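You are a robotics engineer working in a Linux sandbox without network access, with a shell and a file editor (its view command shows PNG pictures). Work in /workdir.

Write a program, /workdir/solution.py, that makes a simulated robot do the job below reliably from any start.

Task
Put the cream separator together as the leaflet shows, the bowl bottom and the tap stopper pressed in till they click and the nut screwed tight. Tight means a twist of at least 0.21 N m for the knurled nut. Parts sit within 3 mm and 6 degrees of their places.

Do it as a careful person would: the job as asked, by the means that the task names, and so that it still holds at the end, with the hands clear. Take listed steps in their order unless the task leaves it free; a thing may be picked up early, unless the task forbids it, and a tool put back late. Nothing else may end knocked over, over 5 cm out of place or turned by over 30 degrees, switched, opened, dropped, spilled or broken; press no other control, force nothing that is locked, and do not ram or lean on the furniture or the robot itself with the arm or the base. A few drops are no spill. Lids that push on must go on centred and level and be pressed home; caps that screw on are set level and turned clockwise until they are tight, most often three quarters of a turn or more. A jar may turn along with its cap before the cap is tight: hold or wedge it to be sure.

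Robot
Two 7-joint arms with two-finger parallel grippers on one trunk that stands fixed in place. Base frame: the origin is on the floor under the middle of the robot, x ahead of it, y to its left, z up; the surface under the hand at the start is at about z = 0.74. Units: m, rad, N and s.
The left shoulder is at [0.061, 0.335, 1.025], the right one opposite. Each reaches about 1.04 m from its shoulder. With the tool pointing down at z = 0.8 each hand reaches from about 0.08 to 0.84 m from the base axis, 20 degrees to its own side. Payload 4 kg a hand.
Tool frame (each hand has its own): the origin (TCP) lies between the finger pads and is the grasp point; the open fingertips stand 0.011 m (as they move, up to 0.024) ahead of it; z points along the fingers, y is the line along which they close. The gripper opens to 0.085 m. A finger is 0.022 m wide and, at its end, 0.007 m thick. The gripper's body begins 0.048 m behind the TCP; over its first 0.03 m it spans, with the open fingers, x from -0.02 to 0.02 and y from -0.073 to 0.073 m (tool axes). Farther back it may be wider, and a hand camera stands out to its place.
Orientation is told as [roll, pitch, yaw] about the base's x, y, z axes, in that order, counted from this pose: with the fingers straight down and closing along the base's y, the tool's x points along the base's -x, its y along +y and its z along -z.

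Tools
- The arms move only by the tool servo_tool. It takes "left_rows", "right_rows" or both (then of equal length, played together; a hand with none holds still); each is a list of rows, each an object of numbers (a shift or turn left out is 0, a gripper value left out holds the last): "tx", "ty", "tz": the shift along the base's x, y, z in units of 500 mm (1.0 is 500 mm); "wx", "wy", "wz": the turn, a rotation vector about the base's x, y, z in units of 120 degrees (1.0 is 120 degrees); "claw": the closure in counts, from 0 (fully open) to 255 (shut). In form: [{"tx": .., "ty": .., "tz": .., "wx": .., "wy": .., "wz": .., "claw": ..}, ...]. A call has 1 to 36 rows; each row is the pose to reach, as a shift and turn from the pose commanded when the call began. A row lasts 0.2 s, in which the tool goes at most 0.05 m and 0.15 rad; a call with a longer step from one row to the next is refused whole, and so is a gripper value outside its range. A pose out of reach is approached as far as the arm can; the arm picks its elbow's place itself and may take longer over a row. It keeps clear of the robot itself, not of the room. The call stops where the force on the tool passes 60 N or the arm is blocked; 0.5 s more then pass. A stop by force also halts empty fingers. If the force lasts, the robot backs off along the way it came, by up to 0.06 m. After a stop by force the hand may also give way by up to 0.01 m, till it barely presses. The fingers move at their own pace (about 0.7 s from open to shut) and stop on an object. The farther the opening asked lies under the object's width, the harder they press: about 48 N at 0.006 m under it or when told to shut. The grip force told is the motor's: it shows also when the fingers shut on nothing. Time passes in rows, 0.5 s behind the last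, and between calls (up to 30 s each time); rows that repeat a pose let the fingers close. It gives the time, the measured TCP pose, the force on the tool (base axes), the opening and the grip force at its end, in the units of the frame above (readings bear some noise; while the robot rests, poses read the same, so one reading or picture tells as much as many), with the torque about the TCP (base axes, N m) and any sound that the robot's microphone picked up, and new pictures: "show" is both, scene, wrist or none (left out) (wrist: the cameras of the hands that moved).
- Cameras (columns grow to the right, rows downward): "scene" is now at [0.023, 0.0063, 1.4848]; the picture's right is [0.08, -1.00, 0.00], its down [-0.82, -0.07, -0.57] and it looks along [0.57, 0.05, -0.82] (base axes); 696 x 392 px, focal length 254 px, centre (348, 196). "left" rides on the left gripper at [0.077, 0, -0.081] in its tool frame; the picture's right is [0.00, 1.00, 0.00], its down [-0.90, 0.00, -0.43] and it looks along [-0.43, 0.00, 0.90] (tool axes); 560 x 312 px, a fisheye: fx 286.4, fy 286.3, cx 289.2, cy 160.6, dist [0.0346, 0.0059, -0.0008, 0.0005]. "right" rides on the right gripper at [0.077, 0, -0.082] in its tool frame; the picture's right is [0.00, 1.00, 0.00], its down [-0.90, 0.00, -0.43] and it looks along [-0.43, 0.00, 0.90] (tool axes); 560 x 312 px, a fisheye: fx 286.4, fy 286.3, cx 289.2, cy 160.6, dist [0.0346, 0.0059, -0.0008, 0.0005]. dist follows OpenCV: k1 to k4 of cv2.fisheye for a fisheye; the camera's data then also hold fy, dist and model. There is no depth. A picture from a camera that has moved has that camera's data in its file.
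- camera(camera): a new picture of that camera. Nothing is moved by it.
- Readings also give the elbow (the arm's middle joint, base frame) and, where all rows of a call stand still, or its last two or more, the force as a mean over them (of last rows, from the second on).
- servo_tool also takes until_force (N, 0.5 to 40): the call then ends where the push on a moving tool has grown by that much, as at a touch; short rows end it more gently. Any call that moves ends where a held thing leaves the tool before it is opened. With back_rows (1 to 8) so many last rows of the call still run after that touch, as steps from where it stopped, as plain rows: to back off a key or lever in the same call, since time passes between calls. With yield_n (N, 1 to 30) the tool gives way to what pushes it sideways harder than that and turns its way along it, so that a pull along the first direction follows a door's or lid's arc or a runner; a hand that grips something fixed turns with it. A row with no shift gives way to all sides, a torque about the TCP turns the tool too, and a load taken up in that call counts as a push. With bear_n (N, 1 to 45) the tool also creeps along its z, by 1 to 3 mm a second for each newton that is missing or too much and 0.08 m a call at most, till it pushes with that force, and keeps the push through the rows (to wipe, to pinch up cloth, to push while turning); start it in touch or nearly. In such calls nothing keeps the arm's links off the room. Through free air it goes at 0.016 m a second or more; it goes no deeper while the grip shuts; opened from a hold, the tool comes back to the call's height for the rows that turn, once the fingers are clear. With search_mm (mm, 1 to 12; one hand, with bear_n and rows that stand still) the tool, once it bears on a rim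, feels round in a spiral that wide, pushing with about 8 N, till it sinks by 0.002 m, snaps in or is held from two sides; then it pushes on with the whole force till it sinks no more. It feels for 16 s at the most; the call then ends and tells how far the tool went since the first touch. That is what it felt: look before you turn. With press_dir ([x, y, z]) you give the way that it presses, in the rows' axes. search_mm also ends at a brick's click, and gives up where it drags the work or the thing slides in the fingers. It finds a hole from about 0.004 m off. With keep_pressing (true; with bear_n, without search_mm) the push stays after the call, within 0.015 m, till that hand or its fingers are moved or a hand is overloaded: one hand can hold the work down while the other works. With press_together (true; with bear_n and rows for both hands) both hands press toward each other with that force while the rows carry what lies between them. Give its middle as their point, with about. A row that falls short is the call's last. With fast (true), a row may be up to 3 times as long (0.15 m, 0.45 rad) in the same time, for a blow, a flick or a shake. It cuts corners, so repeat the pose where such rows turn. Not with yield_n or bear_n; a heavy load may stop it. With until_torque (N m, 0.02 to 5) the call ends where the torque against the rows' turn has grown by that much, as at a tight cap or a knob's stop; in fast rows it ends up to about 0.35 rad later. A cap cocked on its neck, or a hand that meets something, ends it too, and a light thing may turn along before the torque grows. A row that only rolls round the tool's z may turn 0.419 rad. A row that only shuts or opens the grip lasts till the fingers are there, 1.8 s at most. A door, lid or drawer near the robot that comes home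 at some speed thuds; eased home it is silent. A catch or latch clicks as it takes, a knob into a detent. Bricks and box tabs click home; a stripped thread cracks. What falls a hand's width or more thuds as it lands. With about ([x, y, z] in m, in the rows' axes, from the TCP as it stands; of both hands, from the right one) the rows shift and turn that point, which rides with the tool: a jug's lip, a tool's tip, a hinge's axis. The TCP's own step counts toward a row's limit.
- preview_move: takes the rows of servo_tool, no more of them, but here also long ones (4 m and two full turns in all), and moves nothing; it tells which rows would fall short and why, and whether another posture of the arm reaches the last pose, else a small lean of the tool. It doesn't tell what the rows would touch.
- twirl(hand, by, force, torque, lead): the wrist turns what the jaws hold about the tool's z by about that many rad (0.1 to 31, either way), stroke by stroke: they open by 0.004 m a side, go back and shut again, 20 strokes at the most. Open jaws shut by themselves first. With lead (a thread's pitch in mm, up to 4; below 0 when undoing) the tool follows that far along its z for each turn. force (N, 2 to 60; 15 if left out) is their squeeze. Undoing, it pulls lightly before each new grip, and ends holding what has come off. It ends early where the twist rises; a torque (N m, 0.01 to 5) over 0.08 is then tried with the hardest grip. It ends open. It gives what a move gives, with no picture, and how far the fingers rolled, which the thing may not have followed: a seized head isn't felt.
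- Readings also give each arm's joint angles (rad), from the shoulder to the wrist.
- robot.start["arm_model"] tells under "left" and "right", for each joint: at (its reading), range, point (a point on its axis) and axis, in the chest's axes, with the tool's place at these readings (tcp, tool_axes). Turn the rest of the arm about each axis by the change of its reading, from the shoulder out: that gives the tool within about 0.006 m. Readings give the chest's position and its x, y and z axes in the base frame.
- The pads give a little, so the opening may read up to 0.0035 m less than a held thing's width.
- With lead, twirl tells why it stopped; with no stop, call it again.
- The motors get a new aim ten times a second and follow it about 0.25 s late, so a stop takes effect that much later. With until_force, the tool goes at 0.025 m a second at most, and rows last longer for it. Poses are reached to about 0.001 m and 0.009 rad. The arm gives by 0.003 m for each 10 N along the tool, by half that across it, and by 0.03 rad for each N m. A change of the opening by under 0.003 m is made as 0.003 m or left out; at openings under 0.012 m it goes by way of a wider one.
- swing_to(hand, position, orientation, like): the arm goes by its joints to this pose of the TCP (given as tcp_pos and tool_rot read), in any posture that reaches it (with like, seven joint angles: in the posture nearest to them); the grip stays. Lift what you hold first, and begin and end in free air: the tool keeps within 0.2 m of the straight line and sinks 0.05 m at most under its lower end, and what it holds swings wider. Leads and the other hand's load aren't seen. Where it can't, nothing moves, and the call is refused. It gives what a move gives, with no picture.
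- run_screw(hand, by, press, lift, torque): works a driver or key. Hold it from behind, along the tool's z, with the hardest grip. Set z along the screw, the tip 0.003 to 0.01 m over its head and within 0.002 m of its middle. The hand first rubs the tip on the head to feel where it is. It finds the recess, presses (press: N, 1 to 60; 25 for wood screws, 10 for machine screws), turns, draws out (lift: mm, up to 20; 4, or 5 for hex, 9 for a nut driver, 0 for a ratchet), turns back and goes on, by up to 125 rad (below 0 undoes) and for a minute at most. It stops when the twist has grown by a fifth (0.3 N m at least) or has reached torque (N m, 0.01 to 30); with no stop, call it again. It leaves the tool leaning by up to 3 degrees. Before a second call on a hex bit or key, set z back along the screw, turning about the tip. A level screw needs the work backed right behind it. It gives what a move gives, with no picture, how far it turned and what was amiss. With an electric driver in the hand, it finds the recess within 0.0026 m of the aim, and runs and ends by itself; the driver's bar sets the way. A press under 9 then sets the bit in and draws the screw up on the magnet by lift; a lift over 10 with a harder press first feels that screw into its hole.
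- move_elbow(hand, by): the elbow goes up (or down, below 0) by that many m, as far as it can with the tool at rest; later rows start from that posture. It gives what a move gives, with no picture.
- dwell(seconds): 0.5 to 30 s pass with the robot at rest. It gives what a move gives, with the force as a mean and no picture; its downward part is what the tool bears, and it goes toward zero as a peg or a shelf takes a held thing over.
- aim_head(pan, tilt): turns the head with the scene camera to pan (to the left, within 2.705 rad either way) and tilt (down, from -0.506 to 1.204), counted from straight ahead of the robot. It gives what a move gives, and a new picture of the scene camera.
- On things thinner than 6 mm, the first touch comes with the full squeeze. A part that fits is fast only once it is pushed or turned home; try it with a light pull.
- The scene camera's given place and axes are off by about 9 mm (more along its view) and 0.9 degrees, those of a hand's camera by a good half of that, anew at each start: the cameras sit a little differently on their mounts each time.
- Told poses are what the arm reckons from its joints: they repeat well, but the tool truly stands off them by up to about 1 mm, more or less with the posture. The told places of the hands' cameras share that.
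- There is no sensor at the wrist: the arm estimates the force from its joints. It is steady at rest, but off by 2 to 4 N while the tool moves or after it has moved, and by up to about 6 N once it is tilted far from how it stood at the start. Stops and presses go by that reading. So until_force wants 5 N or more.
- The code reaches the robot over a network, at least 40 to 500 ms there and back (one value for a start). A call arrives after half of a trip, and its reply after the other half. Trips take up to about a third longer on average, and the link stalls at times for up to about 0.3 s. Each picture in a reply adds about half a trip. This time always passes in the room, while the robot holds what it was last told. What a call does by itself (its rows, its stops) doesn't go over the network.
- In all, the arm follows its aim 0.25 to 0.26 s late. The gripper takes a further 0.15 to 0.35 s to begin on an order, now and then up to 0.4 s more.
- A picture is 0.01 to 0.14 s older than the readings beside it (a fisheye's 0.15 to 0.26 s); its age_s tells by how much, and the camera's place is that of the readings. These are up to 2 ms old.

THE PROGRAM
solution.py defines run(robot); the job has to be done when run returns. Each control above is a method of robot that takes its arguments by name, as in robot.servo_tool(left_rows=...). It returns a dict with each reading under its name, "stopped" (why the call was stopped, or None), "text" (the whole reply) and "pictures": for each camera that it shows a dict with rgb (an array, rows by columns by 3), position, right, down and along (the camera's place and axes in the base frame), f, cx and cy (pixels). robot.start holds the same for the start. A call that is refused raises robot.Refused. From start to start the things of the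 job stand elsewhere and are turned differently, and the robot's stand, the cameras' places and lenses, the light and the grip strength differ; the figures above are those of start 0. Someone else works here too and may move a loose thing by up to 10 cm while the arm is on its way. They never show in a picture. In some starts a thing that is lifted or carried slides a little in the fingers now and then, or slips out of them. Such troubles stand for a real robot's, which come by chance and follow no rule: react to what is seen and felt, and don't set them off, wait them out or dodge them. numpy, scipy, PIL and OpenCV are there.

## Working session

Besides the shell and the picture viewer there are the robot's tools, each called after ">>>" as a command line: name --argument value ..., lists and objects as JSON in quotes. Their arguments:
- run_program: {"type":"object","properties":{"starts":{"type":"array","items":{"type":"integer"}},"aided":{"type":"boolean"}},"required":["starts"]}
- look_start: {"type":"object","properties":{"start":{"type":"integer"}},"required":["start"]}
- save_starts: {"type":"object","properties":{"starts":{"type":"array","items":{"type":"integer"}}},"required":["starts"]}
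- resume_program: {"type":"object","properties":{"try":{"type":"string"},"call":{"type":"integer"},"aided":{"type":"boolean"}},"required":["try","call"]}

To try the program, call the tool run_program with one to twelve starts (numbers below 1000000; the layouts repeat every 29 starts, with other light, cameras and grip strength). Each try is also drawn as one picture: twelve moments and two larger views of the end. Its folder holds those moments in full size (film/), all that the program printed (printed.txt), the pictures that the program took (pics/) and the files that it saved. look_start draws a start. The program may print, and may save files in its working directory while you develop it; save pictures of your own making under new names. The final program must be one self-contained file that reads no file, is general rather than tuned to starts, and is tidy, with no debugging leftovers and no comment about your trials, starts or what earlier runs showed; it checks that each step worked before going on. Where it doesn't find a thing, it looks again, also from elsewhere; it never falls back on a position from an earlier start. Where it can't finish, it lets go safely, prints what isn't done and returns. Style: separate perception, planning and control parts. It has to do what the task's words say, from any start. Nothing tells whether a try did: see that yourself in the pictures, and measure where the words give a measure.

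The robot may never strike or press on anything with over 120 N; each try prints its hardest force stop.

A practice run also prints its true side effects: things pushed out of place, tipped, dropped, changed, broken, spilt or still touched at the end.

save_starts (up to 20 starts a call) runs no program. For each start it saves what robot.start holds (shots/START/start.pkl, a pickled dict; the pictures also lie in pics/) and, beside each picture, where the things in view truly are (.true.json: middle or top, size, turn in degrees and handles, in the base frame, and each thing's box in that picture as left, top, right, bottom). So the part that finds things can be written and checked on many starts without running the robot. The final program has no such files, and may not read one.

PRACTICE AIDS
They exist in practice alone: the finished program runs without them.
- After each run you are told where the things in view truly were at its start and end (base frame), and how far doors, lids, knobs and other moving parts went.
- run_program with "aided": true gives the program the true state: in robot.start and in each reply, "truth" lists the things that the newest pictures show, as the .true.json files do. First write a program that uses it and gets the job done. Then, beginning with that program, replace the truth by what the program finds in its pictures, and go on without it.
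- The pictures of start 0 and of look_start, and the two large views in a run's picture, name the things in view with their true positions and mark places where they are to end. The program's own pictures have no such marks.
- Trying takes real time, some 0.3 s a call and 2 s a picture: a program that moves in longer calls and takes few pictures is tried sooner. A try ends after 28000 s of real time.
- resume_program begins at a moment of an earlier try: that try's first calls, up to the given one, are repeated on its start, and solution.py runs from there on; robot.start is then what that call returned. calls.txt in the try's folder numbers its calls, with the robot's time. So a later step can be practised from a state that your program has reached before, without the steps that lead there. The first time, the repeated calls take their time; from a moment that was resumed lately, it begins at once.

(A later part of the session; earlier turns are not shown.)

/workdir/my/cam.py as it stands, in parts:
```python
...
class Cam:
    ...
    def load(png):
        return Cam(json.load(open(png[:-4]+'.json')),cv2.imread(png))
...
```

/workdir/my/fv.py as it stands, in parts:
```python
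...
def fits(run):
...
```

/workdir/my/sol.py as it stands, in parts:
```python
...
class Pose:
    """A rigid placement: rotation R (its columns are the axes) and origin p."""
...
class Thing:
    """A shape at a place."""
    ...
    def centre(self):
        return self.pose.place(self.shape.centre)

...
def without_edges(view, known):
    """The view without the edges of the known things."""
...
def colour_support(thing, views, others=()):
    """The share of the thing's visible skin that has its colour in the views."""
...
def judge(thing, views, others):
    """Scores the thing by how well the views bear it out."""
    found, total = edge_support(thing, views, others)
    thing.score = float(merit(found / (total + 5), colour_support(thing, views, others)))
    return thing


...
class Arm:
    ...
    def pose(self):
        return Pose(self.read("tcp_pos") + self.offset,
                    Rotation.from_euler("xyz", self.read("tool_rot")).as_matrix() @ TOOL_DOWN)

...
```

```bash
cd /workdir/my; export OMP_NUM_THREADS=1 OPENBLAS_NUM_THREADS=1; cat > t40.py <<'E'
from fv import *
for run in sys.argv[1:]:
    try:
        F0,M=pickle.load(open(f'/workdir/runs/{run}/fits.pkl','rb'))
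        L=[f for f in F0 if f[0]=='found']
        if not L: continue
        F,view,I=fits(run)
    except Exception as e: print(run,'ERR',e);continue
    seen=0
    for f in L:
        t=Thing(f[2][0],SHAPES[f[2][0]],Pose(f[2][1],f[2][2]),f[2][3])
        if run=='039_start3001' and f[1][0]>270 and f[1][0]<1000: continue
        try: V=[view(n) for n in f[1]]
        except Exception as e: print(run,'ERR',e);break
        known=[Thing(d[0],SHAPES[d[0]],Pose(d[1],d[2])) for d in f[3]] if len(f)>3 else []
        others=[o for o in known if o.name!='board' and np.linalg.norm(o.centre-t.centre)<o.shape.radius+t.shape.radius+.15]
        s=judge(t.at(t.pose),V,others).score
        fr=judge(t.at(t.pose),[without_edges(v,others) for v in V],others).score
        c=colour_support(t,V,others)
        tr=[x for v in V for x in v.info['truth'] or [] if x['name'].endswith(t.name.split()[-1]) and (x['name']==t.name or 'spout' not in t.name and 'disc' not in t.name)]
        d=min([(np.linalg.norm(np.array(x['centre'])-t.centre)*1000,abs((x.get('tilt') or 0)-t.pose.tilt/DEG)) for x in tr],default=(999,0))
        aided=any(v.info['truth'] for v in V)
        print(f"{run} {f[1][-1]:5d} {t.name:17s} rec{t.score:.2f} s{s:.2f} fresh{fr:.2f} col{c:.2f} z{t.centre[2]*1000-740:.0f} t{t.pose.tilt/DEG:.0f} "+(f"d{d[0]:.0f} dt{d[1]:.0f}" if aided else '?'),flush=True)
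E
(python3 t40.py $(ls ../runs | grep -E '^0(2|3)' | awk 'NR%2==0') > /tmp/f1.txt 2>&1 &) ; python3 t40.py $(ls ../runs | grep -E '^0(2|3)' | awk 'NR%2==1') > /tmp/f2.txt 2>&1; sleep 20; cat /tmp/f1.txt /tmp/f2.txt | sort -k3,4 -s | cut -c1-130
```

```text
022_start3 ERR [Errno 2] No such file or directory: '/workdir/runs/022_start3/fits.pkl'
028_start1018 ERR [Errno 2] No such file or directory: '/workdir/runs/028_start1018/fits.pkl'
028_start1023 ERR [Errno 2] No such file or directory: '/workdir/runs/028_start1023/fits.pkl'
021_start3 ERR [Errno 2] No such file or directory: '/workdir/runs/021_start3/fits.pkl'
028_start1015 ERR [Errno 2] No such file or directory: '/workdir/runs/028_start1015/fits.pkl'
028_start1020 ERR [Errno 2] No such file or directory: '/workdir/runs/028_start1020/fits.pkl'
027_start9   111 bowl bottom       rec0.70 s0.70 fresh0.70 col0.98 z45 t0 d1 dt0
029_start2032   115 bowl bottom       rec0.67 s0.67 fresh0.67 col0.89 z45 t0 d0 dt0
029_start2045   114 bowl bottom       rec0.70 s0.70 fresh0.70 col0.98 z45 t0 d0 dt0
033_start2064   103 bowl bottom       rec0.58 s0.58 fresh0.58 col0.55 z22 t111 d1 dt0
033_start2068   114 bowl bottom       rec0.72 s0.72 fresh0.72 col0.98 z45 t0 d0 dt0
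039_start3005   101 bowl bottom       rec0.41 s0.41 fresh0.41 col0.84 z22 t113 d3 dt2
039_start3005   137 bowl bottom       rec0.42 s0.42 fresh0.42 col0.84 z21 t110 d3 dt1
039_start3005   207 bowl bottom       rec0.41 s0.41 fresh0.41 col0.83 z21 t110 d2 dt1
039_start3005   213 bowl bottom       rec0.20 s0.19 fresh0.17 col0.38 z30 t98 d401 dt13
039_start3005   225 bowl bottom       rec0.13 s0.12 fresh0.09 col0.19 z24 t111 d241 dt0
039_start3005   283 bowl bottom       rec0.39 s0.39 fresh0.39 col0.83 z21 t110 d2 dt1
039_start3005   347 bowl bottom       rec0.36 s0.36 fresh0.36 col0.85 z24 t112 d4 dt1
020_start15   112 bowl bottom       rec0.77 s0.77 fresh0.77 col0.97 z45 t0 d1 dt0
027_start25   108 bowl bottom       rec0.60 s0.60 fresh0.60 col0.69 z22 t111 d1 dt0
029_start2031   111 bowl bottom       rec0.71 s0.71 fresh0.71 col0.96 z45 t0 d0 dt0
029_start2042   120 bowl bottom       rec0.75 s0.75 fresh0.75 col0.94 z45 t0 d0 dt0
033_start2051   132 bowl bottom       rec0.18 s0.18 fresh0.18 col0.54 z34 t96 d370 dt8
033_start2051   140 bowl bottom       rec0.19 s0.19 fresh0.18 col0.56 z33 t96 d369 dt8
033_start2051   179 bowl bottom       rec0.25 s0.24 fresh0.23 col0.48 z29 t106 d372 dt2
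033_start2051   187 bowl bottom       rec0.20 s0.20 fresh0.20 col0.52 z53 t95 d364 dt9
033_start2051   211 bowl bottom       rec0.11 s0.11 fresh0.07 col0.09 z47 t82 d290 dt22
033_start2051   256 bowl bottom       rec0.02 s0.31 fresh0.31 col0.57 z22 t103 d371 dt1
033_start2051   263 bowl bottom       rec0.18 s0.19 fresh0.17 col0.48 z61 t95 d365 dt9
033_start2051   287 bowl bottom       rec0.12 s0.11 fresh0.06 col0.09 z43 t84 d289 dt20
033_start2051   333 bowl bottom       rec0.22 s0.22 fresh0.21 col0.57 z25 t109 d368 dt5
033_start2051   339 bowl bottom       rec0.18 s0.18 fresh0.18 col0.62 z33 t110 d360 dt6
033_start2051   366 bowl bottom       rec0.15 s0.14 fresh0.07 col0.22 z46 t88 d281 dt16
033_start2051   412 bowl bottom       rec0.26 s0.24 fresh0.23 col0.45 z30 t106 d372 dt2
033_start2051   420 bowl bottom       rec0.25 s0.23 fresh0.23 col0.41 z32 t106 d365 dt2
033_start2062   106 bowl bottom       rec0.79 s0.79 fresh0.79 col0.93 z45 t0 d1 dt0
038_start2070    97 bowl bottom       rec0.47 s0.47 fresh0.47 col0.35 z25 t117 d1 dt0
038_start2074   114 bowl bottom       rec0.81 s0.81 fresh0.81 col0.95 z45 t0 d1 dt0
039_start3002   114 bowl bottom       rec0.77 s0.77 fresh0.77 col0.96 z45 t0 d0 dt0
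029_start2047   384 bowl hood         rec0.75 s0.75 fresh0.75 col0.73 z41 t0 d1 dt0
033_start2068   417 bowl hood         rec0.62 s0.62 fresh0.62 col0.76 z41 t0 d1 dt0
038_start2060   371 bowl hood         rec0.72 s0.72 fresh0.72 col0.84 z31 t0 d1 dt0
020_start24   368 bowl hood         rec0.74 s0.74 fresh0.73 col0.92 z31 t0 d1 dt0
033_start2053   370 bowl hood         rec0.73 s0.73 fresh0.73 col0.89 z31 t0 d0 dt0
038_start2065   364 bowl hood         rec0.68 s0.68 fresh0.68 col0.94 z31 t0 d0 dt0
034_start2055   428 cone disc         rec0.77 s0.77 fresh0.77 col0.54 z18 t0 d1 dt0
034_start2055   456 cone disc         rec0.76 s0.76 fresh0.76 col0.53 z18 t0 d1 dt0
034_start2055   484 cone disc         rec0.76 s0.76 fresh0.76 col0.51 z18 t0 d1 dt0
034_start2055   520 cone disc         rec0.75 s0.75 fresh0.75 col0.69 z18 t0 d1 dt0
034_start2055   549 cone disc         rec0.14 s0.14 fresh0.15 col0.10 z47 t113 d103 dt113
034_start2055   617 cone disc         rec0.74 s0.74 fresh0.74 col0.67 z18 t0 d0 dt0
034_start2055   625 cone disc         rec0.40 s0.40 fresh0.01 col0.96 z33 t76 d222 dt76
034_start2055   651 cone disc         rec0.11 s0.11 fresh0.10 col0.07 z43 t115 d107 dt115
034_start2055   694 cone disc         rec0.74 s0.74 fresh0.74 col0.69 z18 t0 d1 dt0
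034_start2055   759 cone disc         rec0.76 s0.76 fresh0.76 col0.70 z18 t0 d1 dt0
034_start2055   768 cone disc         rec0.52 s0.52 fresh0.48 col0.89 z29 t81 d200 dt81
034_start2055   790 cone disc         rec0.49 s0.49 fresh0.19 col0.98 z44 t87 d203 dt87
034_start2055   826 cone disc         rec0.72 s0.72 fresh0.72 col0.68 z18 t0 d0 dt0
034_start2055   835 cone disc         rec0.46 s0.46 fresh0.10 col0.96 z46 t77 d232 dt77
034_start2055   861 cone disc         rec0.14 s0.14 fresh0.10 col0.17 z141 t148 d43 dt148
034_start2055   922 cone disc         rec0.72 s0.72 fresh0.72 col0.67 z18 t0 d1 dt0
034_start2055   950 cone disc         rec0.10 s0.10 fresh0.10 col0.05 z42 t116 d107 dt116
034_start2055   993 cone disc         rec0.75 s0.75 fresh0.75 col0.69 z18 t0 d0 dt0
034_start2055  1002 cone disc         rec0.70 s0.70 fresh0.00 col0.84 z27 t77 d197 dt77
034_start2055  1029 cone disc         rec0.11 s0.11 fresh0.12 col0.07 z43 t112 d105 dt112
034_start2055  1073 cone disc         rec0.76 s0.76 fresh0.76 col0.63 z18 t0 d0 dt0
034_start2055  1082 cone disc         rec0.49 s0.49 fresh0.25 col0.92 z26 t90 d242 dt90
034_start2055  1109 cone disc         rec0.19 s0.19 fresh0.23 col0.13 z36 t110 d112 dt110
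029_start2042   390 cone disc         rec0.39 s0.39 fresh0.00 col0.65 z134 t1 d3 dt1
029_start2042   405 cone disc         rec0.58 s0.58 fresh0.54 col0.76 z172 t52 d2 dt1
033_start2055   326 cone disc         rec0.66 s0.64 fresh0.64 col0.47 z18 t0 d0 dt0
020_start3   773 cream spout       rec0.87 s0.87 fresh0.87 col0.84 z18 t0 d11 dt0
024_start3   485 cream spout       rec0.86 s0.07 fresh0.07 col0.33 z18 t0 d11 dt0
024_start3   682 cream spout       rec0.84 s0.08 fresh0.08 col0.34 z18 t0 d10 dt0
027_start26   465 cream spout       rec0.75 s0.75 fresh0.75 col0.89 z174 t7 d10 dt1
027_start10   450 cream spout       rec0.81 s0.81 fresh0.81 col0.79 z18 t0 d11 dt0
027_start10   478 cream spout       rec0.85 s0.85 fresh0.85 col0.82 z18 t0 d10 dt0
039_start3012   538 cream spout       rec0.87 s0.87 fresh0.87 col0.65 z18 t0 d10 dt0
020_start21   723 float chamber     rec0.47 s0.52 fresh0.47 col0.67 z204 t2 d6 dt2
020_start3   739 float chamber     rec0.74 s0.74 fresh0.74 col0.87 z20 t0 d1 dt0
024_start3   649 float chamber     rec0.76 s0.30 fresh0.30 col0.63 z20 t0 d1 dt0
029_start2037   497 float chamber     rec0.77 s0.77 fresh0.77 col0.93 z20 t0 d1 dt0
038_start2060   512 float chamber     rec0.76 s0.76 fresh0.76 col0.87 z20 t0 d0 dt0
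020_start15   696 float chamber     rec0.57 s0.62 fresh0.56 col0.53 z203 t2 d6 dt2
020_start22   673 float chamber     rec0.48 s0.53 fresh0.29 col0.67 z205 t1 d5 dt1
020_start22   689 float chamber     rec0.17 s0.17 fresh0.15 col0.97 z67 t126 d256 dt126
020_start22   727 float chamber     rec0.25 s0.25 fresh0.24 col0.93 z53 t69 d233 dt69
020_start22   734 float chamber     rec0.08 s0.08 fresh0.06 col0.16 z367 t110 d190 dt110
020_start22   800 float chamber     rec0.23 s0.23 fresh0.23 col0.94 z66 t112 d258 dt112
020_start22   807 float chamber     rec0.11 s0.11 fresh0.09 col0.39 z295 t143 d133 dt143
020_start22   875 float chamber     rec0.27 s0.27 fresh0.27 col0.95 z61 t141 d261 dt141
020_start22   881 float chamber     rec0.07 s0.07 fresh0.05 col0.13 z348 t59 d168 dt59
020_start22   947 float chamber     rec0.25 s0.25 fresh0.24 col0.93 z54 t69 d233 dt69
020_start22   954 float chamber     rec0.08 s0.07 fresh0.05 col0.17 z365 t119 d189 dt119
020_start22  1020 float chamber     rec0.24 s0.24 fresh0.24 col0.94 z31 t168 d295 dt168
020_start22  1027 float chamber     rec0.15 s0.15 fresh0.12 col0.45 z321 t51 d152 dt51
020_start22  1093 float chamber     rec0.21 s0.21 fresh0.22 col0.91 z47 t153 d283 dt153
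020_start22  1099 float chamber     rec0.06 s0.06 fresh0.04 col0.11 z352 t65 d167 dt65
020_start22  1165 float chamber     rec0.26 s0.26 fresh0.25 col0.93 z53 t69 d234 dt69
020_start22  1172 float chamber     rec0.08 s0.07 fresh0.05 col0.20 z358 t120 d183 dt120
020_start22  1238 float chamber     rec0.23 s0.23 fresh0.23 col0.94 z32 t170 d294 dt170
020_start22  1246 float chamber     rec0.12 s0.12 fresh0.09 col0.39 z319 t139 d151 dt139
020_start22  1313 float chamber     rec0.28 s0.28 fresh0.28 col0.91 z65 t125 d270 dt125
020_start22  1319 float chamber     rec0.06 s0.06 fresh0.05 col0.11 z378 t121 d192 dt121
020_start22  1385 float chamber     rec0.26 s0.26 fresh0.24 col0.93 z53 t69 d234 dt69
020_start22  1392 float chamber     rec0.08 s0.08 fresh0.07 col0.17 z369 t119 d189 dt119
020_start22  1458 float chamber     rec0.21 s0.21 fresh0.21 col0.94 z55 t111 d263 dt111
020_start22  1464 float chamber     rec0.15 s0.15 fresh0.12 col0.47 z337 t123 d167 dt123
020_start22  1531 float chamber     rec0.27 s0.27 fresh0.26 col0.93 z51 t115 d241 dt115
020_start22  1537 float chamber     rec0.06 s0.06 fresh0.05 col0.11 z353 t65 d169 dt65
020_start22  1603 float chamber     rec0.25 s0.25 fresh0.24 col0.94 z54 t69 d233 dt69
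020_start22  1610 float chamber     rec0.09 s0.09 fresh0.08 col0.25 z368 t118 d186 dt118
029_start2044   566 float chamber     rec0.75 s0.75 fresh0.75 col0.88 z20 t0 d0 dt0
033_start2067   527 float chamber     rec0.75 s0.75 fresh0.76 col0.90 z201 t0 d0 dt0
038_start2087   513 float chamber     rec-0.04 s0.21 fresh0.21 col0.74 z56 t108 d388 dt108
038_start2087   519 float chamber     rec0.21 s0.21 fresh0.11 col0.74 z128 t104 d378 dt104
038_start2087   538 float chamber     rec0.12 s0.08 fresh0.08 col0.23 z70 t79 d401 dt79
038_start2087   557 float chamber     rec0.28 s0.18 fresh0.18 col0.21 z72 t95 d433 dt95
038_start2087   593 float chamber     rec0.09 s0.09 fresh0.09 col0.13 z76 t107 d597 dt107
038_start2087   602 float chamber     rec0.19 s0.19 fresh0.16 col0.66 z149 t108 d390 dt108
038_start2087   628 float chamber     rec0.27 s0.20 fresh0.11 col0.27 z67 t101 d422 dt101
038_start2087   641 float chamber     rec0.28 s0.18 fresh0.18 col0.21 z63 t95 d434 dt95
038_start2087   679 float chamber     rec0.15 s0.15 fresh0.15 col0.50 z90 t84 d127 dt84
038_start2087   685 float chamber     rec0.23 s0.22 fresh0.17 col0.46 z142 t78 d389 dt78
038_start2087   697 float chamber     rec0.20 s0.17 fresh0.08 col0.33 z234 t62 d406 dt62
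038_start2087   710 float chamber     rec0.12 s0.08 fresh0.07 col0.24 z65 t77 d396 dt77
038_start2087   729 float chamber     rec0.29 s0.18 fresh0.19 col0.19 z65 t95 d434 dt95
020_start21   424 knurled nut       rec0.85 s0.85 fresh0.85 col0.73 z6 t0 d999 dt0
027_start11   408 knurled nut       rec0.84 s0.84 fresh0.84 col0.94 z6 t0 d999 dt0
029_start2045   440 knurled nut       rec0.80 s0.80 fresh0.80 col0.55 z6 t0 d999 dt0
020_start15   433 knurled nut       rec0.84 s0.84 fresh0.84 col0.73 z7 t0 d999 dt0
027_start6   412 knurled nut       rec0.79 s0.79 fresh0.79 col0.63 z6 t0 d999 dt0
029_start2046   413 knurled nut       rec0.85 s0.85 fresh0.85 col0.59 z6 t0 d999 dt0
033_start2071   390 knurled nut       rec0.12 s0.17 fresh0.06 col0.00 z190 t1 d999 dt0
033_start2071   407 knurled nut       rec0.84 s0.84 fresh0.84 col0.73 z6 t0 d999 dt0
038_start2065   431 knurled nut       rec0.85 s0.85 fresh0.85 col0.55 z6 t0 d999 dt0
038_start2070   442 knurled nut       rec0.82 s0.82 fresh0.82 col0.70 z7 t0 d999 dt0
038_start2074   440 knurled nut       rec0.84 s0.84 fresh0.84 col0.79 z7 t0 d999 dt0
038_start2080   441 knurled nut       rec0.80 s0.80 fresh0.80 col0.56 z6 t0 d999 dt0
039_start3002   441 knurled nut       rec0.84 s0.84 fresh0.84 col0.68 z7 t0 d999 dt0
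039_start3008   437 knurled nut       rec0.85 s0.85 fresh0.85 col0.54 z6 t0 d999 dt0
039_start3010   404 knurled nut       rec0.87 s0.87 fresh0.87 col0.73 z7 t0 d1 dt0
020_start16   872 milk float        rec0.25 s0.30 fresh0.28 col0.80 z219 t0 d15 dt0
020_start16   888 milk float        rec0.09 s0.09 fresh0.09 col0.02 z273 t153 d89 dt153
020_start16   925 milk float        rec0.39 s0.39 fresh0.30 col0.50 z267 t139 d66 dt139
020_start16   960 milk float        rec0.35 s0.33 fresh0.34 col0.46 z103 t95 d153 dt95
020_start16  1000 milk float        rec0.09 s0.09 fresh0.09 col0.00 z27 t106 d712 dt106
020_start16  1006 milk float        rec0.35 s0.35 fresh0.36 col0.52 z260 t137 d61 dt137
020_start16  1039 milk float        rec0.40 s0.38 fresh0.39 col0.44 z106 t94 d151 dt94
020_start16  1077 milk float        rec0.39 s0.39 fresh0.30 col0.56 z253 t145 d52 dt145
020_start16  1112 milk float        rec0.37 s0.36 fresh0.37 col0.47 z104 t94 d153 dt94
020_start16  1150 milk float        rec0.26 s0.26 fresh0.22 col0.58 z258 t65 d59 dt65
020_start16  1185 milk float        rec0.39 s0.38 fresh0.39 col0.47 z104 t94 d153 dt94
020_start16  1223 milk float        rec0.36 s0.36 fresh0.27 col0.52 z271 t137 d70 dt137
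020_start16  1258 milk float        rec0.37 s0.36 fresh0.38 col0.46 z104 t94 d153 dt94
020_start16  1296 milk float        rec0.40 s0.40 fresh0.31 col0.59 z252 t146 d51 dt146
020_start16  1331 milk float        rec0.37 s0.36 fresh0.37 col0.47 z103 t95 d156 dt95
020_start16  1369 milk float        rec0.25 s0.24 fresh0.18 col0.39 z281 t70 d81 dt70
020_start16  1404 milk float        rec0.33 s0.31 fresh0.33 col0.45 z108 t89 d154 dt89
020_start16  1444 milk float        rec0.23 s0.23 fresh0.23 col0.30 z34 t80 d719 dt80
020_start16  1450 milk float        rec0.34 s0.34 fresh0.38 col0.72 z251 t103 d50 dt103
020_start16  1483 milk float        rec0.39 s0.37 fresh0.38 col0.44 z105 t95 d151 dt95
020_start16  1521 milk float        rec0.40 s0.40 fresh0.37 col0.62 z243 t121 d40 dt121
020_start16  1556 milk float        rec0.35 s0.34 fresh0.35 col0.45 z104 t95 d152 dt95
020_start16  1594 milk float        rec0.32 s0.32 fresh0.32 col0.84 z235 t74 d34 dt74
020_start16  1629 milk float        rec0.39 s0.37 fresh0.39 col0.46 z105 t94 d152 dt94
020_start16  1669 milk float        rec0.08 s0.08 fresh0.08 col0.00 z26 t108 d713 dt108
020_start16  1675 milk float        rec0.36 s0.36 fresh0.35 col0.54 z261 t127 d61 dt127
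020_start16  1708 milk float        rec0.38 s0.37 fresh0.37 col0.46 z106 t95 d151 dt95
020_start16  1746 milk float        rec0.43 s0.43 fresh0.41 col0.86 z223 t44 d21 dt44
020_start21   106 milk float        rec0.85 s0.85 fresh0.85 col0.99 z4 t176 d8 dt176
020_start21   566 milk float        rec0.73 s0.73 fresh0.73 col0.98 z12 t0 d1 dt0
020_start3   703 milk float        rec0.85 s0.85 fresh0.85 col0.99 z4 t168 d8 dt168
020_start3   892 milk float        rec0.85 s0.85 fresh0.85 col0.99 z4 t169 d8 dt169
020_start3   939 milk float        rec0.83 s0.83 fresh0.83 col0.99 z4 t168 d8 dt168
020_start3   979 milk float        rec0.77 s0.77 fresh0.77 col0.98 z14 t148 d1 dt1
020_start3  1019 milk float        rec0.73 s0.73 fresh0.73 col0.99 z3 t172 d9 dt172
024_start3   809 milk float        rec0.67 s0.33 fresh0.34 col0.81 z206 t1 d3 dt1
033_start2052   512 milk float        rec0.77 s0.77 fresh0.77 col0.98 z12 t0 d1 dt0
038_start2073    94 milk float        rec0.70 s0.70 fresh0.70 col0.99 z12 t0 d1 dt0
038_start2078   551 milk float        rec0.75 s0.75 fresh0.75 col0.99 z12 t0 d0 dt0
020_start24   700 milk float        rec0.81 s0.81 fresh0.81 col0.99 z5 t170 d7 dt170
020_start24   757 milk float        rec0.83 s0.83 fresh0.83 col0.98 z6 t170 d6 dt170
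020_start24   796 milk float        rec0.82 s0.82 fresh0.82 col0.99 z5 t170 d7 dt170
020_start24   835 milk float        rec0.82 s0.82 fresh0.82 col0.99 z5 t169 d7 dt169
020_start24   875 milk float        rec0.74 s0.74 fresh0.74 col0.98 z4 t172 d8 dt172
020_start24   915 milk float        rec0.75 s0.75 fresh0.75 col0.98 z12 t0 d1 dt0
029_start2044   107 milk float        rec0.71 s0.71 fresh0.71 col0.99 z12 t0 d1 dt0
033_start2051   108 milk float        rec0.65 s0.65 fresh0.65 col0.86 z12 t0 d1 dt0
038_start2080   107 milk float        rec0.72 s0.72 fresh0.72 col0.99 z12 t0 d1 dt0
039_start3008   107 milk float        rec0.74 s0.74 fresh0.74 col0.61 z12 t0 d1 dt0
039_start3012   624 milk float        rec0.77 s0.77 fresh0.77 col0.99 z12 t0 d0 dt0
020_start21   798 milk tank         rec0.77 s0.77 fresh0.77 col0.91 z46 t0 d0 dt0
020_start21   885 milk tank         rec0.76 s0.76 fresh0.76 col0.92 z46 t0 d1 dt0
020_start23   655 milk tank         rec0.10 s0.10 fresh0.05 col0.21 z313 t115 d452 dt115
020_start23   694 milk tank         rec0.71 s0.71 fresh0.71 col0.92 z46 t0 d2 dt0
020_start23   767 milk tank         rec0.72 s0.72 fresh0.72 col0.94 z46 t0 d1 dt0
020_start23   822 milk tank         rec0.72 s0.72 fresh0.72 col0.94 z46 t0 d1 dt0
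020_start23   872 milk tank         rec0.73 s0.73 fresh0.73 col0.95 z46 t0 d2 dt0
020_start3   628 milk tank         rec0.40 s0.40 fresh0.40 col0.90 z91 t141 d48 dt141
020_start3   667 milk tank         rec0.70 s0.70 fresh0.70 col0.89 z46 t0 d1 dt0
033_start2054   616 milk tank         rec0.64 s0.64 fresh0.64 col0.84 z46 t0 d1 dt0
038_start2073   654 milk tank         rec0.58 s0.58 fresh0.58 col0.89 z46 t0 d1 dt0
039_start3011   590 milk tank         rec0.70 s0.70 fresh0.70 col0.86 z46 t0 d1 dt0
020_start15   714 milk tank         rec0.74 s0.74 fresh0.74 col0.81 z46 t0 d1 dt0
020_start15   803 milk tank         rec0.72 s0.72 fresh0.73 col0.84 z46 t0 d0 dt0
020_start20   667 milk tank         rec0.70 s0.70 fresh0.70 col0.68 z46 t0 d1 dt0
020_start20   740 milk tank         rec0.71 s0.71 fresh0.71 col0.93 z46 t0 d1 dt0
020_start20   790 milk tank         rec0.70 s0.70 fresh0.70 col0.88 z46 t0 d1 dt0
020_start20   843 milk tank         rec0.71 s0.71 fresh0.71 col0.93 z46 t0 d1 dt0
020_start20   893 milk tank         rec0.71 s0.71 fresh0.71 col0.87 z46 t0 d1 dt0
020_start24   664 milk tank         rec0.71 s0.71 fresh0.71 col0.93 z46 t0 d1 dt0
020_start24  1071 milk tank         rec0.44 s0.44 fresh0.44 col0.96 z83 t133 d42 dt133
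027_start27   546 milk tank         rec0.71 s0.71 fresh0.71 col0.95 z46 t0 d1 dt0
039_start3012   341 necked disc       rec0.27 s0.27 fresh0.03 col0.00 z145 t2 d223 dt116
039_start3012   356 necked disc       rec0.86 s0.86 fresh0.86 col0.85 z29 t119 d1 dt1
039_start3012   402 necked disc       rec0.72 s0.72 fresh0.72 col0.95 z14 t0 d1 dt0
020_start16   155 rubber ring       rec0.67 s0.72 fresh0.65 col0.98 z108 t3 d1 dt1
020_start16   257 rubber ring       rec0.69 s0.74 fresh0.75 col0.98 z108 t3 d1 dt1
020_start16   297 rubber ring       rec0.78 s0.78 fresh0.78 col0.97 z3 t0 d1 dt0
027_start9   213 rubber ring       rec0.62 s0.62 fresh0.62 col0.88 z23 t0 d1 dt0
039_start3001   161 rubber ring       rec0.57 s0.57 fresh0.20 col0.98 z106 t4 d2 dt2
039_start3001   176 rubber ring       rec0.58 s0.58 fresh0.00 col0.98 z106 t4 d1 dt2
039_start3001   214 rubber ring       rec0.57 s0.57 fresh0.11 col0.98 z106 t4 d2 dt2
039_start3001   229 rubber ring       rec0.57 s0.57 fresh0.00 col0.98 z107 t5 d2 dt3
039_start3001   267 rubber ring       rec0.56 s0.56 fresh0.27 col0.98 z107 t4 d2 dt2
039_start3001  1010 rubber ring       rec0.56 s0.56 fresh0.24 col0.98 z107 t4 d3 dt2
039_start3001  1025 rubber ring       rec0.58 s0.58 fresh0.35 col0.97 z107 t3 d1 dt1
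023_start16   121 rubber ring       rec0.70 s0.22 fresh0.26 col0.46 z107 t3 d0 dt1
023_start16   147 rubber ring       rec0.63 s0.30 fresh0.27 col0.74 z105 t4 d1 dt4
029_start2034   157 rubber ring       rec0.52 s0.57 fresh0.61 col0.98 z107 t2 d1 dt2
029_start2034   178 rubber ring       rec0.68 s0.68 fresh0.59 col0.98 z106 t0 d1 dt0
029_start2042   189 rubber ring       rec0.75 s0.75 fresh0.75 col0.92 z17 t10 d1 dt0
024_start3   524 skim milk spout   rec0.73 s0.08 fresh0.07 col0.19 z123 t0 d2 dt0
033_start2054   450 skim milk spout   rec0.88 s0.88 fresh0.88 col0.94 z34 t0 d0 dt0
038_start2073   457 skim milk spout   rec0.88 s0.88 fresh0.88 col0.89 z34 t0 d0 dt0
039_start3001  1326 skim milk spout   rec0.88 s0.88 fresh0.88 col0.85 z34 t0 d1 dt0
039_start3011   444 skim milk spout   rec0.89 s0.89 fresh0.88 col0.91 z34 t0 d0 dt0
020_start24   455 skim milk spout   rec0.88 s0.88 fresh0.88 col0.90 z34 t0 d1 dt0
029_start2044   479 skim milk spout   rec0.90 s0.90 fresh0.90 col0.81 z34 t0 d1 dt0
033_start2067   431 skim milk spout   rec0.88 s0.88 fresh0.88 col0.68 z34 t0 d0 dt0
039_start3008   504 skim milk spout   rec0.77 s0.82 fresh0.80 col0.95 z126 t3 d0 dt1
020_start16   743 tap stopper       rec0.78 s0.78 fresh0.78 col0.97 z10 t86 d999 dt0
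020_start16   828 tap stopper       rec0.65 s0.65 fresh0.65 col0.64 z62 t0 d999 dt0
020_start21   697 tap stopper       rec0.84 s0.84 fresh0.81 col0.92 z278 t0 d999 dt0
020_start21   755 tap stopper       rec0.71 s0.71 fresh0.71 col0.69 z62 t0 d999 dt0
020_start21   866 tap stopper       rec0.78 s0.78 fresh0.78 col0.90 z62 t0 d999 dt0
020_start23   553 tap stopper       rec0.85 s0.85 fresh0.85 col0.93 z10 t86 d999 dt0
020_start23   636 tap stopper       rec0.73 s0.73 fresh0.73 col0.90 z62 t0 d999 dt0
020_start23   748 tap stopper       rec0.71 s0.71 fresh0.71 col0.65 z62 t0 d999 dt0
020_start23   803 tap stopper       rec0.70 s0.70 fresh0.70 col0.61 z62 t0 d999 dt0
020_start23   853 tap stopper       rec0.68 s0.68 fresh0.68 col0.63 z62 t0 d999 dt0
020_start23   903 tap stopper       rec0.75 s0.75 fresh0.75 col0.81 z61 t1 d999 dt0
020_start3   610 tap stopper       rec0.76 s0.76 fresh0.76 col0.81 z62 t0 d999 dt0
027_start26   630 tap stopper       rec0.81 s0.81 fresh0.81 col0.96 z9 t86 d999 dt0
027_start9   698 tap stopper       rec0.81 s0.81 fresh0.81 col0.95 z10 t86 d999 dt0
029_start2043   582 tap stopper       rec0.79 s0.79 fresh0.79 col0.97 z10 t86 d999 dt0
029_start2047   654 tap stopper       rec0.82 s0.82 fresh0.83 col0.90 z276 t2 d999 dt0
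029_start2049   111 tap stopper       rec0.78 s0.78 fresh0.78 col0.97 z10 t86 d999 dt0
033_start2050   590 tap stopper       rec0.83 s0.83 fresh0.83 col0.96 z9 t86 d999 dt0
033_start2052   613 tap stopper       rec0.77 s0.77 fresh0.77 col0.97 z10 t86 d999 dt0
038_start2060   641 tap stopper       rec0.78 s0.78 fresh0.78 col0.95 z10 t86 d999 dt0
038_start2078   111 tap stopper       rec0.79 s0.79 fresh0.79 col0.98 z10 t86 d999 dt0
038_start2086   582 tap stopper       rec0.81 s0.81 fresh0.81 col0.98 z10 t86 d999 dt0
039_start3007   587 tap stopper       rec0.81 s0.81 fresh0.81 col0.95 z10 t86 d999 dt0
039_start3009   572 tap stopper       rec0.86 s0.86 fresh0.85 col0.95 z9 t86 d999 dt0
020_start15   672 tap stopper       rec0.76 s0.76 fresh0.76 col0.93 z62 t0 d999 dt0
020_start15   785 tap stopper       rec0.80 s0.80 fresh0.80 col0.96 z11 t86 d999 dt0
020_start20   558 tap stopper       rec0.79 s0.79 fresh0.79 col0.97 z10 t86 d999 dt0
020_start20   647 tap stopper       rec0.67 s0.67 fresh0.67 col0.65 z62 t0 d999 dt0
020_start20   720 tap stopper       rec0.68 s0.68 fresh0.68 col0.65 z62 t0 d999 dt0
020_start20   770 tap stopper       rec0.71 s0.71 fresh0.71 col0.63 z62 t0 d999 dt0
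020_start20   822 tap stopper       rec0.67 s0.67 fresh0.67 col0.65 z62 t0 d999 dt0
020_start20   874 tap stopper       rec0.70 s0.70 fresh0.70 col0.69 z62 t0 d999 dt0
020_start20   925 tap stopper       rec0.71 s0.71 fresh0.71 col0.76 z62 t0 d999 dt0
020_start22   562 tap stopper       rec0.78 s0.78 fresh0.78 col0.97 z10 t86 d999 dt0
020_start22   650 tap stopper       rec0.73 s0.73 fresh0.73 col0.57 z62 t0 d999 dt0
020_start24   615 tap stopper       rec0.77 s0.77 fresh0.77 col0.90 z20 t85 d999 dt0
020_start24  1053 tap stopper       rec0.78 s0.78 fresh0.78 col0.62 z62 t0 d999 dt0
027_start27   614 tap stopper       rec0.81 s0.81 fresh0.81 col0.96 z10 t86 d999 dt0
027_start6   632 tap stopper       rec0.76 s0.76 fresh0.76 col0.96 z10 t86 d999 dt0
029_start2031   621 tap stopper       rec0.80 s0.80 fresh0.80 col0.95 z10 t86 d999 dt0
029_start2034   635 tap stopper       rec0.83 s0.83 fresh0.83 col0.96 z10 t86 d999 dt0
029_start2042   723 tap stopper       rec0.81 s0.81 fresh0.81 col0.97 z9 t86 d999 dt0
029_start2046   625 tap stopper       rec0.80 s0.80 fresh0.80 col0.96 z10 t86 d999 dt0
029_start2048   584 tap stopper       rec0.82 s0.82 fresh0.82 col0.94 z10 t86 d999 dt0
033_start2053   604 tap stopper       rec0.79 s0.79 fresh0.79 col0.95 z10 t86 d999 dt0
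033_start2071   655 tap stopper       rec0.80 s0.80 fresh0.80 col0.96 z11 t86 d999 dt0
038_start2065   653 tap stopper       rec0.82 s0.82 fresh0.82 col0.96 z10 t86 d999 dt0
039_start3006   111 tap stopper       rec0.81 s0.81 fresh0.81 col0.95 z11 t86 d999 dt0
039_start3010   621 tap stopper       rec0.84 s0.84 fresh0.84 col0.98 z9 t86 d999 dt0
```

```bash
cd /workdir; for p in "bowl bottom" "rubber ring" "milk distributor" "cone disc" "necked disc" "bowl hood" "knurled nut" "skim milk spout" "cream spout" "float chamber" "milk float" "milk tank" "tap stopper"; do echo "$p rest: $(grep -h "rest $p" runs/03[3-9]*/log.txt | grep True | sed 's/.* s\([0-9.-]*\) p.*/\1/' | sort -n | awk '{a[NR]=$1} END{for(i=1;i<=8;i++)printf "%s ",a[i]; print "| med",a[int(NR/2)],"n",NR}') F$(grep -h "rest $p False" runs/03[3-9]*/log.txt | wc -l)"; echo "     held: $(grep -h "held $p" runs/03[3-9]*/log.txt | sed 's/.* s\([0-9.-]*\) d.*/\1/' | sort -n | awk '{a[NR]=$1} END{for(i=1;i<=8;i++)printf "%s ",a[i]; print "| med",a[int(NR/2)],"n",NR}')";  echo "     seat: $(grep -h "$p: seen at \[" runs/03[3-9]*/log.txt | sed 's/.* score //' | sort -n | awk '{a[NR]=$1} END{for(i=1;i<=8;i++)printf "%s ",a[i]; print "| med",a[int(NR/2)],"n",NR}')"; done; python3 - <<'E'
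import pickle,glob,collections,numpy as np
D=collections.defaultdict(list)
for f in glob.glob('/workdir/runs/03[3-9]*/state00.pkl'):
    for t in pickle.load(open(f,'rb'))['loose']: D[t[0]].append(t[3])
for k,v in D.items(): print(k,len(v),np.sort(v)[:8].round(2),np.median(v).round(2))
E
```

```text
bowl bottom rest: 0.41 0.41 0.43 0.44 0.44 0.45 0.46 0.46 | med 0.58 n 81 F2
     held: 0.22 0.25 0.27 0.36 0.38 0.42 0.43 0.44 | med 0.57 n 75
     seat: 0.51 0.52 0.53 0.60 0.62 0.62 0.62 0.62 | med 0.71 n 68
rubber ring rest: 0.54 0.55 0.57 0.58 0.58 0.59 0.61 0.61 | med 0.70 n 74 F0
     held: 0.47 0.48 0.50 0.53 0.54 0.54 0.55 0.55 | med 0.67 n 68
     seat: 0.42 0.50 0.56 0.56 0.57 0.58 0.59 0.60 | med 0.67 n 36
milk distributor rest: 0.52 0.53 0.60 0.61 0.64 0.64 0.64 0.65 | med 0.74 n 86 F0
     held: 0.46 0.47 0.48 0.50 0.50 0.51 0.52 0.54 | med 0.62 n 68
     seat: 0.33 0.37 0.38 0.38 0.38 0.39 0.39 0.40 | med 0.44 n 41
cone disc rest: 0.42 0.42 0.44 0.44 0.46 0.46 0.47 0.48 | med 0.75 n 1036 F1
     held: 0.33 0.37 0.45 0.46 0.47 0.48 0.48 0.48 | med 0.63 n 411
     seat: 0.57 0.64 0.64 0.65 0.66 0.66 0.66 0.67 | med 0.75 n 206
necked disc rest: 0.56 0.56 0.56 0.56 0.57 0.58 0.59 0.59 | med 0.73 n 217 F0
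     held: 0.58 0.58 0.60 0.61 0.61 0.62 0.63 0.63 | med 0.68 n 69
     seat: 0.61 0.63 0.64 0.66 0.67 0.67 0.67 0.68 | med 0.70 n 33
bowl hood rest: 0.38 0.38 0.39 0.42 0.44 0.46 0.50 0.50 | med 0.68 n 122 F2
     held: 0.47 0.49 0.49 0.53 0.54 0.55 0.56 0.56 | med 0.62 n 67
     seat: 0.67 0.68 0.69 0.70 0.70 0.71 0.72 0.73 | med 0.79 n 33
knurled nut rest: 0.33 0.37 0.54 0.55 0.56 0.56 0.58 0.60 | med 0.78 n 122 F0
     held: 0.55 0.57 0.61 0.61 0.62 0.66 0.66 0.66 | med 0.79 n 78
     seat: 0.54 0.65 0.69 0.71 0.72 0.72 0.73 0.73 | med 0.75 n 33
skim milk spout rest: 0.22 0.22 0.26 0.59 0.62 0.64 0.74 0.75 | med 0.83 n 122 F0
     held: 0.37 0.49 0.53 0.57 0.58 0.60 0.61 0.62 | med 0.71 n 77
     seat: 0.66 0.70 0.71 0.72 0.75 0.76 0.76 0.77 | med 0.80 n 37
cream spout rest: 0.64 0.66 0.70 0.72 0.72 0.73 0.73 0.74 | med 0.83 n 103 F0
     held: 0.35 0.44 0.44 0.49 0.52 0.52 0.53 0.54 | med 0.64 n 66
     seat: 0.66 0.69 0.71 0.72 0.73 0.73 0.74 0.74 | med 0.76 n 34
float chamber rest: 0.61 0.61 0.64 0.66 0.67 0.67 0.67 0.67 | med 0.74 n 86 F0
     held: 0.36 0.45 0.47 0.48 0.49 0.50 0.50 0.50 | med 0.56 n 67
     seat: 0.57 0.59 0.63 0.64 0.65 0.67 0.67 0.68 | med 0.72 n 37
milk float rest: 0.42 0.56 0.56 0.57 0.57 0.57 0.57 0.58 | med 0.70 n 140 F3
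     held: 0.58 0.59 0.59 0.59 0.60 0.60 0.61 0.61 | med 0.65 n 70
     seat: 0.64 0.64 0.64 0.66 0.66 0.67 0.68 0.68 | med 0.71 n 34
milk tank rest: 0.16 0.32 0.42 0.48 0.48 0.50 0.51 0.51 | med 0.64 n 101 F0
     held: 0.10 0.14 0.34 0.36 0.36 0.38 0.38 0.39 | med 0.46 n 72
     seat: 0.52 0.56 0.56 0.56 0.57 0.57 0.57 0.58 | med 0.60 n 33
tap stopper rest: 0.36 0.52 0.52 0.63 0.65 0.66 0.67 0.67 | med 0.78 n 183 F1
     held: 0.38 0.45 0.49 0.50 0.52 0.52 0.53 0.55 | med 0.66 n 86
     seat: 0.55 0.59 0.59 0.62 0.67 0.67 0.68 0.69 | med 0.75 n 64
cone disc 216 [0.45 0.5  0.52 0.55 0.56 0.56 0.56 0.56] 0.71
necked disc 36 [0.65 0.68 0.68 0.69 0.71 0.71 0.71 0.71] 0.74
rubber ring 36 [0.55 0.55 0.56 0.57 0.59 0.59 0.6  0.6 ] 0.66
milk tank 36 [0.54 0.54 0.58 0.59 0.59 0.6  0.6  0.6 ] 0.65
skim milk spout 36 [0.76 0.78 0.78 0.79 0.79 0.79 0.79 0.8 ] 0.83
cream spout 36 [0.69 0.72 0.73 0.74 0.75 0.75 0.75 0.76] 0.79
float chamber 35 [0.61 0.64 0.64 0.65 0.65 0.66 0.66 0.67] 0.72
bowl hood 36 [0.57 0.6  0.6  0.61 0.61 0.61 0.61 0.63] 0.67
milk distributor 36 [0.62 0.65 0.65 0.66 0.66 0.66 0.66 0.66] 0.72
milk float 36 [0.57 0.58 0.59 0.59 0.6  0.6  0.6  0.61] 0.65
tap stopper 36 [0.51 0.7  0.7  0.72 0.73 0.75 0.76 0.77] 0.81
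bowl bottom 36 [0.48 0.5  0.51 0.53 0.54 0.54 0.55 0.55] 0.61
knurled nut 36 [0.63 0.66 0.66 0.68 0.7  0.7  0.7  0.73] 0.78
```

```bash
cd /workdir; for r in 3008 3010 3012; do echo == $r; python3 my/lg.py 039_start$r | grep -E "Step|SLID|ASIDE [a-z]"; done; python3 my/lg.py 039_start3008 470 530 | cut -c1-180
```

```text
== 3008
0@72 |ASIDE milk float 7s@72 PrF c2.2 l10 h0.68 h0.64 |rests -0.0 PrT c2.5 l-82 h0.60 h0.67 |rests 1.1 |[-0.3 0.3 1.1] t0.2 yaw 0.0 s0.69 |pressed 20: -0.3 False |pressed 32: -1.3 True |[-0.1 -0.1 -0.4] t0.1 yaw 0.0 s0.68
12@466 PlT c1.1 l24 h0.37 h0.49 |rests -0.2 |[-2.8 -2.  3.2] t3.6 yaw 0.1 s0.78 |[-2.9 -2.  3.1] t3.7 yaw 0.0 s0.84 |Step 13: the skim milk spout does not sit right.@497 PrT c0.6 l12 h0.72 h0.71 |rests 1.0 |[-0.2 0.7 0.4] t0.2 yaw -0.2 s0.80 |yaw -0.0 s0.77
== 3010
11@374 PlT c1.6 l0 |Step 12: the fingers did not close on the knurled nut.@387 PlT c2.2 l-0 h0.69 h0.66 |rests 9.1 |6.7  |3.4  |2.7 the twist at the wri |[ 0. -0.3 0. ] t0.6 yaw 0.0 s0.72
== 3012
7@271 PrT c0.7 l8 h0.63 h0.63SLID |rests 3.3 |[-0.1 0.2 -0.6] t0.2 yaw 0.0 s0.78
9@321 PrT c0.7 l10 h0.75 <334 left> |Step 10: the necked disc slipped out of the fingers.@335 |[ 0. -0.4 -1. ] t0.1 yaw -0.0 s0.85 PrF c3.6 l75 h0.67 h0.60 |rests -2.5 PrT c0.6 l10 h0.62 h0.71 |rests -0.8 |[ 0.2 -0.3 -0.7] t0.2 yaw -0.0 s0.74
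13@509 PlT c0.3 l-0 <519 left> |Step 14: the cream spout slipped out of the fingers.@520 PlT c0.3 l0 h0.64 h0.64 |rests -0.2 |[-0.4 -0.2 -0.8] t0.7 yaw -0.5 s0.78 |yaw 0.2 s0.72 |yaw 0.4 s0.80
15@594 PlT c0.6 l20 |Step 16: the fingers did not close on the milk float.@609 PlT c1.2 l30 h0.66 h0.69 |rests -0.8 |[-0.1 0.3 -0.2] t2.0 yaw -0.0 s0.79 |yaw 0.1 s0.71 |yaw 0.1 s0.79
470 t998 l8 p[796.9 133.8 866.8] F[1.5 -0.9 -1.1] g13.6
471 t999 l2 p[796.9 133.8 866.8] F[1.4 -0.2 -0.9] g13.6
  rest milk tank True s0.63 p[828. 321.8 740. ] d[-0.6 -0.2 0. ] t0.1
  rest skim milk spout True s0.86 p[826.2 84.9 740. ] d[-0.1 0.1 0. ] t0.0
473 t1002 l4 {until_force: 10.0} p[796.4 133.9 821.8] F[3.2 -1.8 -0.1] g13.6
474 t1003 l1 p[796.3 134.2 821.5] F[2.8 -1.4 -0.2] g4.1
475 t1006 l3 {until_force: 18.0} p[796.5 134.3 867.4] F[-1. -0.8 -2. ] g4.1
476 t1007 l2 p[796.4 134.2 866.4] F[-1. -0.9 -1.9] g4.1
  held skim milk spout s0.37 d[0. -0.3 -0. ] r[-1.1 -0.2 -0.5]
478 t1015 l26 p[671.8 -16.4 936. ] F[-0.7 0.2 -0.7] g4.1
479 t1016 l2 p[671.7 -16.5 935.9] F[-0.8 -0.1 -0.7] g4.1
  held skim milk spout s0.49 d[-0. -0.1 0. ] r[0.5 -0.2 -0.7]
481 t1018 l1 p[671.6 -16.6 936.1] F[-0.4 -0.2 0.2] g4.1
482 t1020 l5 {until_force: 8.0} p[671.4 -16.9 911.7] F[-1.3 -1.5 4. ] g4.1
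##  skim milk spout: rests -0.2 mm over its place
483 t1021 l1 p[671.1 -16.5 911.5] F[-0.8 -2.8 0.9] g4.1
484 t1022 l1 p[671.1 -16.4 911.5] F[0.1 -1.5 1. ] g13.9
485 t1023 l3 p[671.3 -16.3 956.6] F[0.4 -3.4 -0.4] g13.9
486 t1024 l2 p[671.3 -16.2 956.8] F[0.3 -3.3 -0.4] g13.9
488 t1029 l18 p[631.7 -7.6 997.6] F[0.7 -1.7 0.4] g85.3
489 t1030 l3 p[625.2  -6. 1004.2] F[-1.1 -1.8 0.4] g85.3
490 t1032 l2 p[625.2  -5.7 1004.8] F[-0.8 -2.3 0.6] g85.3
##  skim milk spout: seen at [-2.8 -2.  3.2] tilt 3.6 yaw 0.1 score 0.78
492 t1037 l18 p[618.7 -13.1 1001.7] F[1. -1.3 -0.6] g85.3
493 t1041 l15 p[616.6 -20.8 1005.1] F[1.7 1.3 0.5] g85.3
494 t1042 l2 p[616.7 -20.3 1005. ] F[2.1 1.1 0.1] g85.3
496 t1046 l17 p[552.8 26.2 978.2] F[0.2 -1.4 -0.3] g85.3
497 t1047 l2 p[553.  26. 978.4] F[0.4 -1.4 -0.7] g85.3
##  skim milk spout: seen at [-2.9 -2.  3.1] tilt 3.7 yaw 0.0 score 0.84
## Step 13: the skim milk spout does not sit right.
499 t1051 l3 p[591.  3.9 999.7] F[1.9 -1.7 -0.3] g85.3
500 t1052 l2 p[591.  4. 999.6] F[1.4 -1.6 -0.3] g85.3
502 t1056 l17 p[624.7  -6. 1004.8] F[-0.2 -0.9 0. ] g85.3
503 t1058 l2 p[624.5  -6.1 1004.7] F[-0.2 -0.8 -0.3] g85.3
  found skim milk spout True s0.77 c[623.7 -16.1 865.6] t3
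505 t1064 l17 p[583.6  7.4 1041. ] F[3.5 -0.4 -0.6] g85.3
506 t1065 l2 p[583.5  7.2 1040.8] F[3.6 -0.1 -0.5] g85.3
508 t1070 l17 p[623.3  0.7 1045.3] F[-0.3 -0.3 -0.8] g85.3
509 t1071 l2 p[623.3  0.6 1045.4] F[-0.5 -0.3 -0.8] g85.3
  rest cream spout True s0.87 p[485.3 -8.7 740. ] d[-0.1 0.4 -0.1] t0.0
  rest skim milk spout True s0.86 p[622.3 -52.3 833.7] d[-0.  0.1 0.5] t3.7
  plan skim milk spout right finalTrue c0.6 lean12 tilt9/12 drop0 h55 4s
511 t1078 l14 p[469.4 499.6 1140.3] F[-0.2 -2.2 -2.5] g85.3
512 t1080 swing_to left p[469.5 500. 1140.3] F[-0.3 -2.1 -2.2] g85.3
513 t1084 r14 p[595.  -0.5 960.5] F[-1.9 -0.4 1.3] g14.5
514 t1086 r2 p[594.8  0.4 960.2] F[-1.7 -0.6 1.4] g14.5
  rest cream spout True s0.86 p[485.2 -8.7 740. ] d[-0.1 0.  0. ] t0.0
  rest skim milk spout True s0.85 p[622.2 -52.3 833.7] d[-0.1 -0. -0. ] t3.8
516 t1089 r4 {until_force: 10.0} p[594.9 -0.8 914.1] F[-1.8 -0.5 2.2] g14.5
517 t1090 r1 p[594.8 -1.1 913.7] F[-1.7 -1.  2.2] g4.1
518 t1093 r3 {until_force: 18.0} p[594.  -0. 959.7] F[-1.4 -2. -2.1] g4.1
519 t1094 r2 p[594.2 -0. 959.4] F[-1.3 -2. -2. ] g4.1
  held skim milk spout s0.72 d[-0. -0.3 0. ] r[-0.4 -0.1 -0.7]
521 t1096 r1 p[594.  -2.8 936. ] F[-0.6 0.1 0.1] g4.1
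522 t1097 r2 p[594.  -2.9 935.7] F[-0.8 -0.2 0.4] g4.1
  held skim milk spout s0.71 d[0. -0.3 0.1] r[-0.4 -0.1 -0.7]
524 t1099 r1 p[594.  -2.9 935.7] F[-0.9 -0.2 0.4] g4.1
525 t1101 r5 {until_force: 8.0} p[594.7 -2.4 912.4] F[-0.8 -0.1 3.8] g4.1 STOP r5 force
##  skim milk spout: rests 1.0 mm over its place
526 t1102 r1 p[594.7 -2.4 912.4] F[-0.6 -0.1 3.7] g4.1
527 t1103 r1 p[594.7 -2.3 912.4] F[-0.6 0.  3.8] g13.9
528 t1104 r3 p[593.9 -2.8 957. ] F[-0.2 -0.9 0.1] g13.9
529 t1106 r2 p[594.  -2.9 957.7] F[-0.4 -0.9 0.5] g13.9
```

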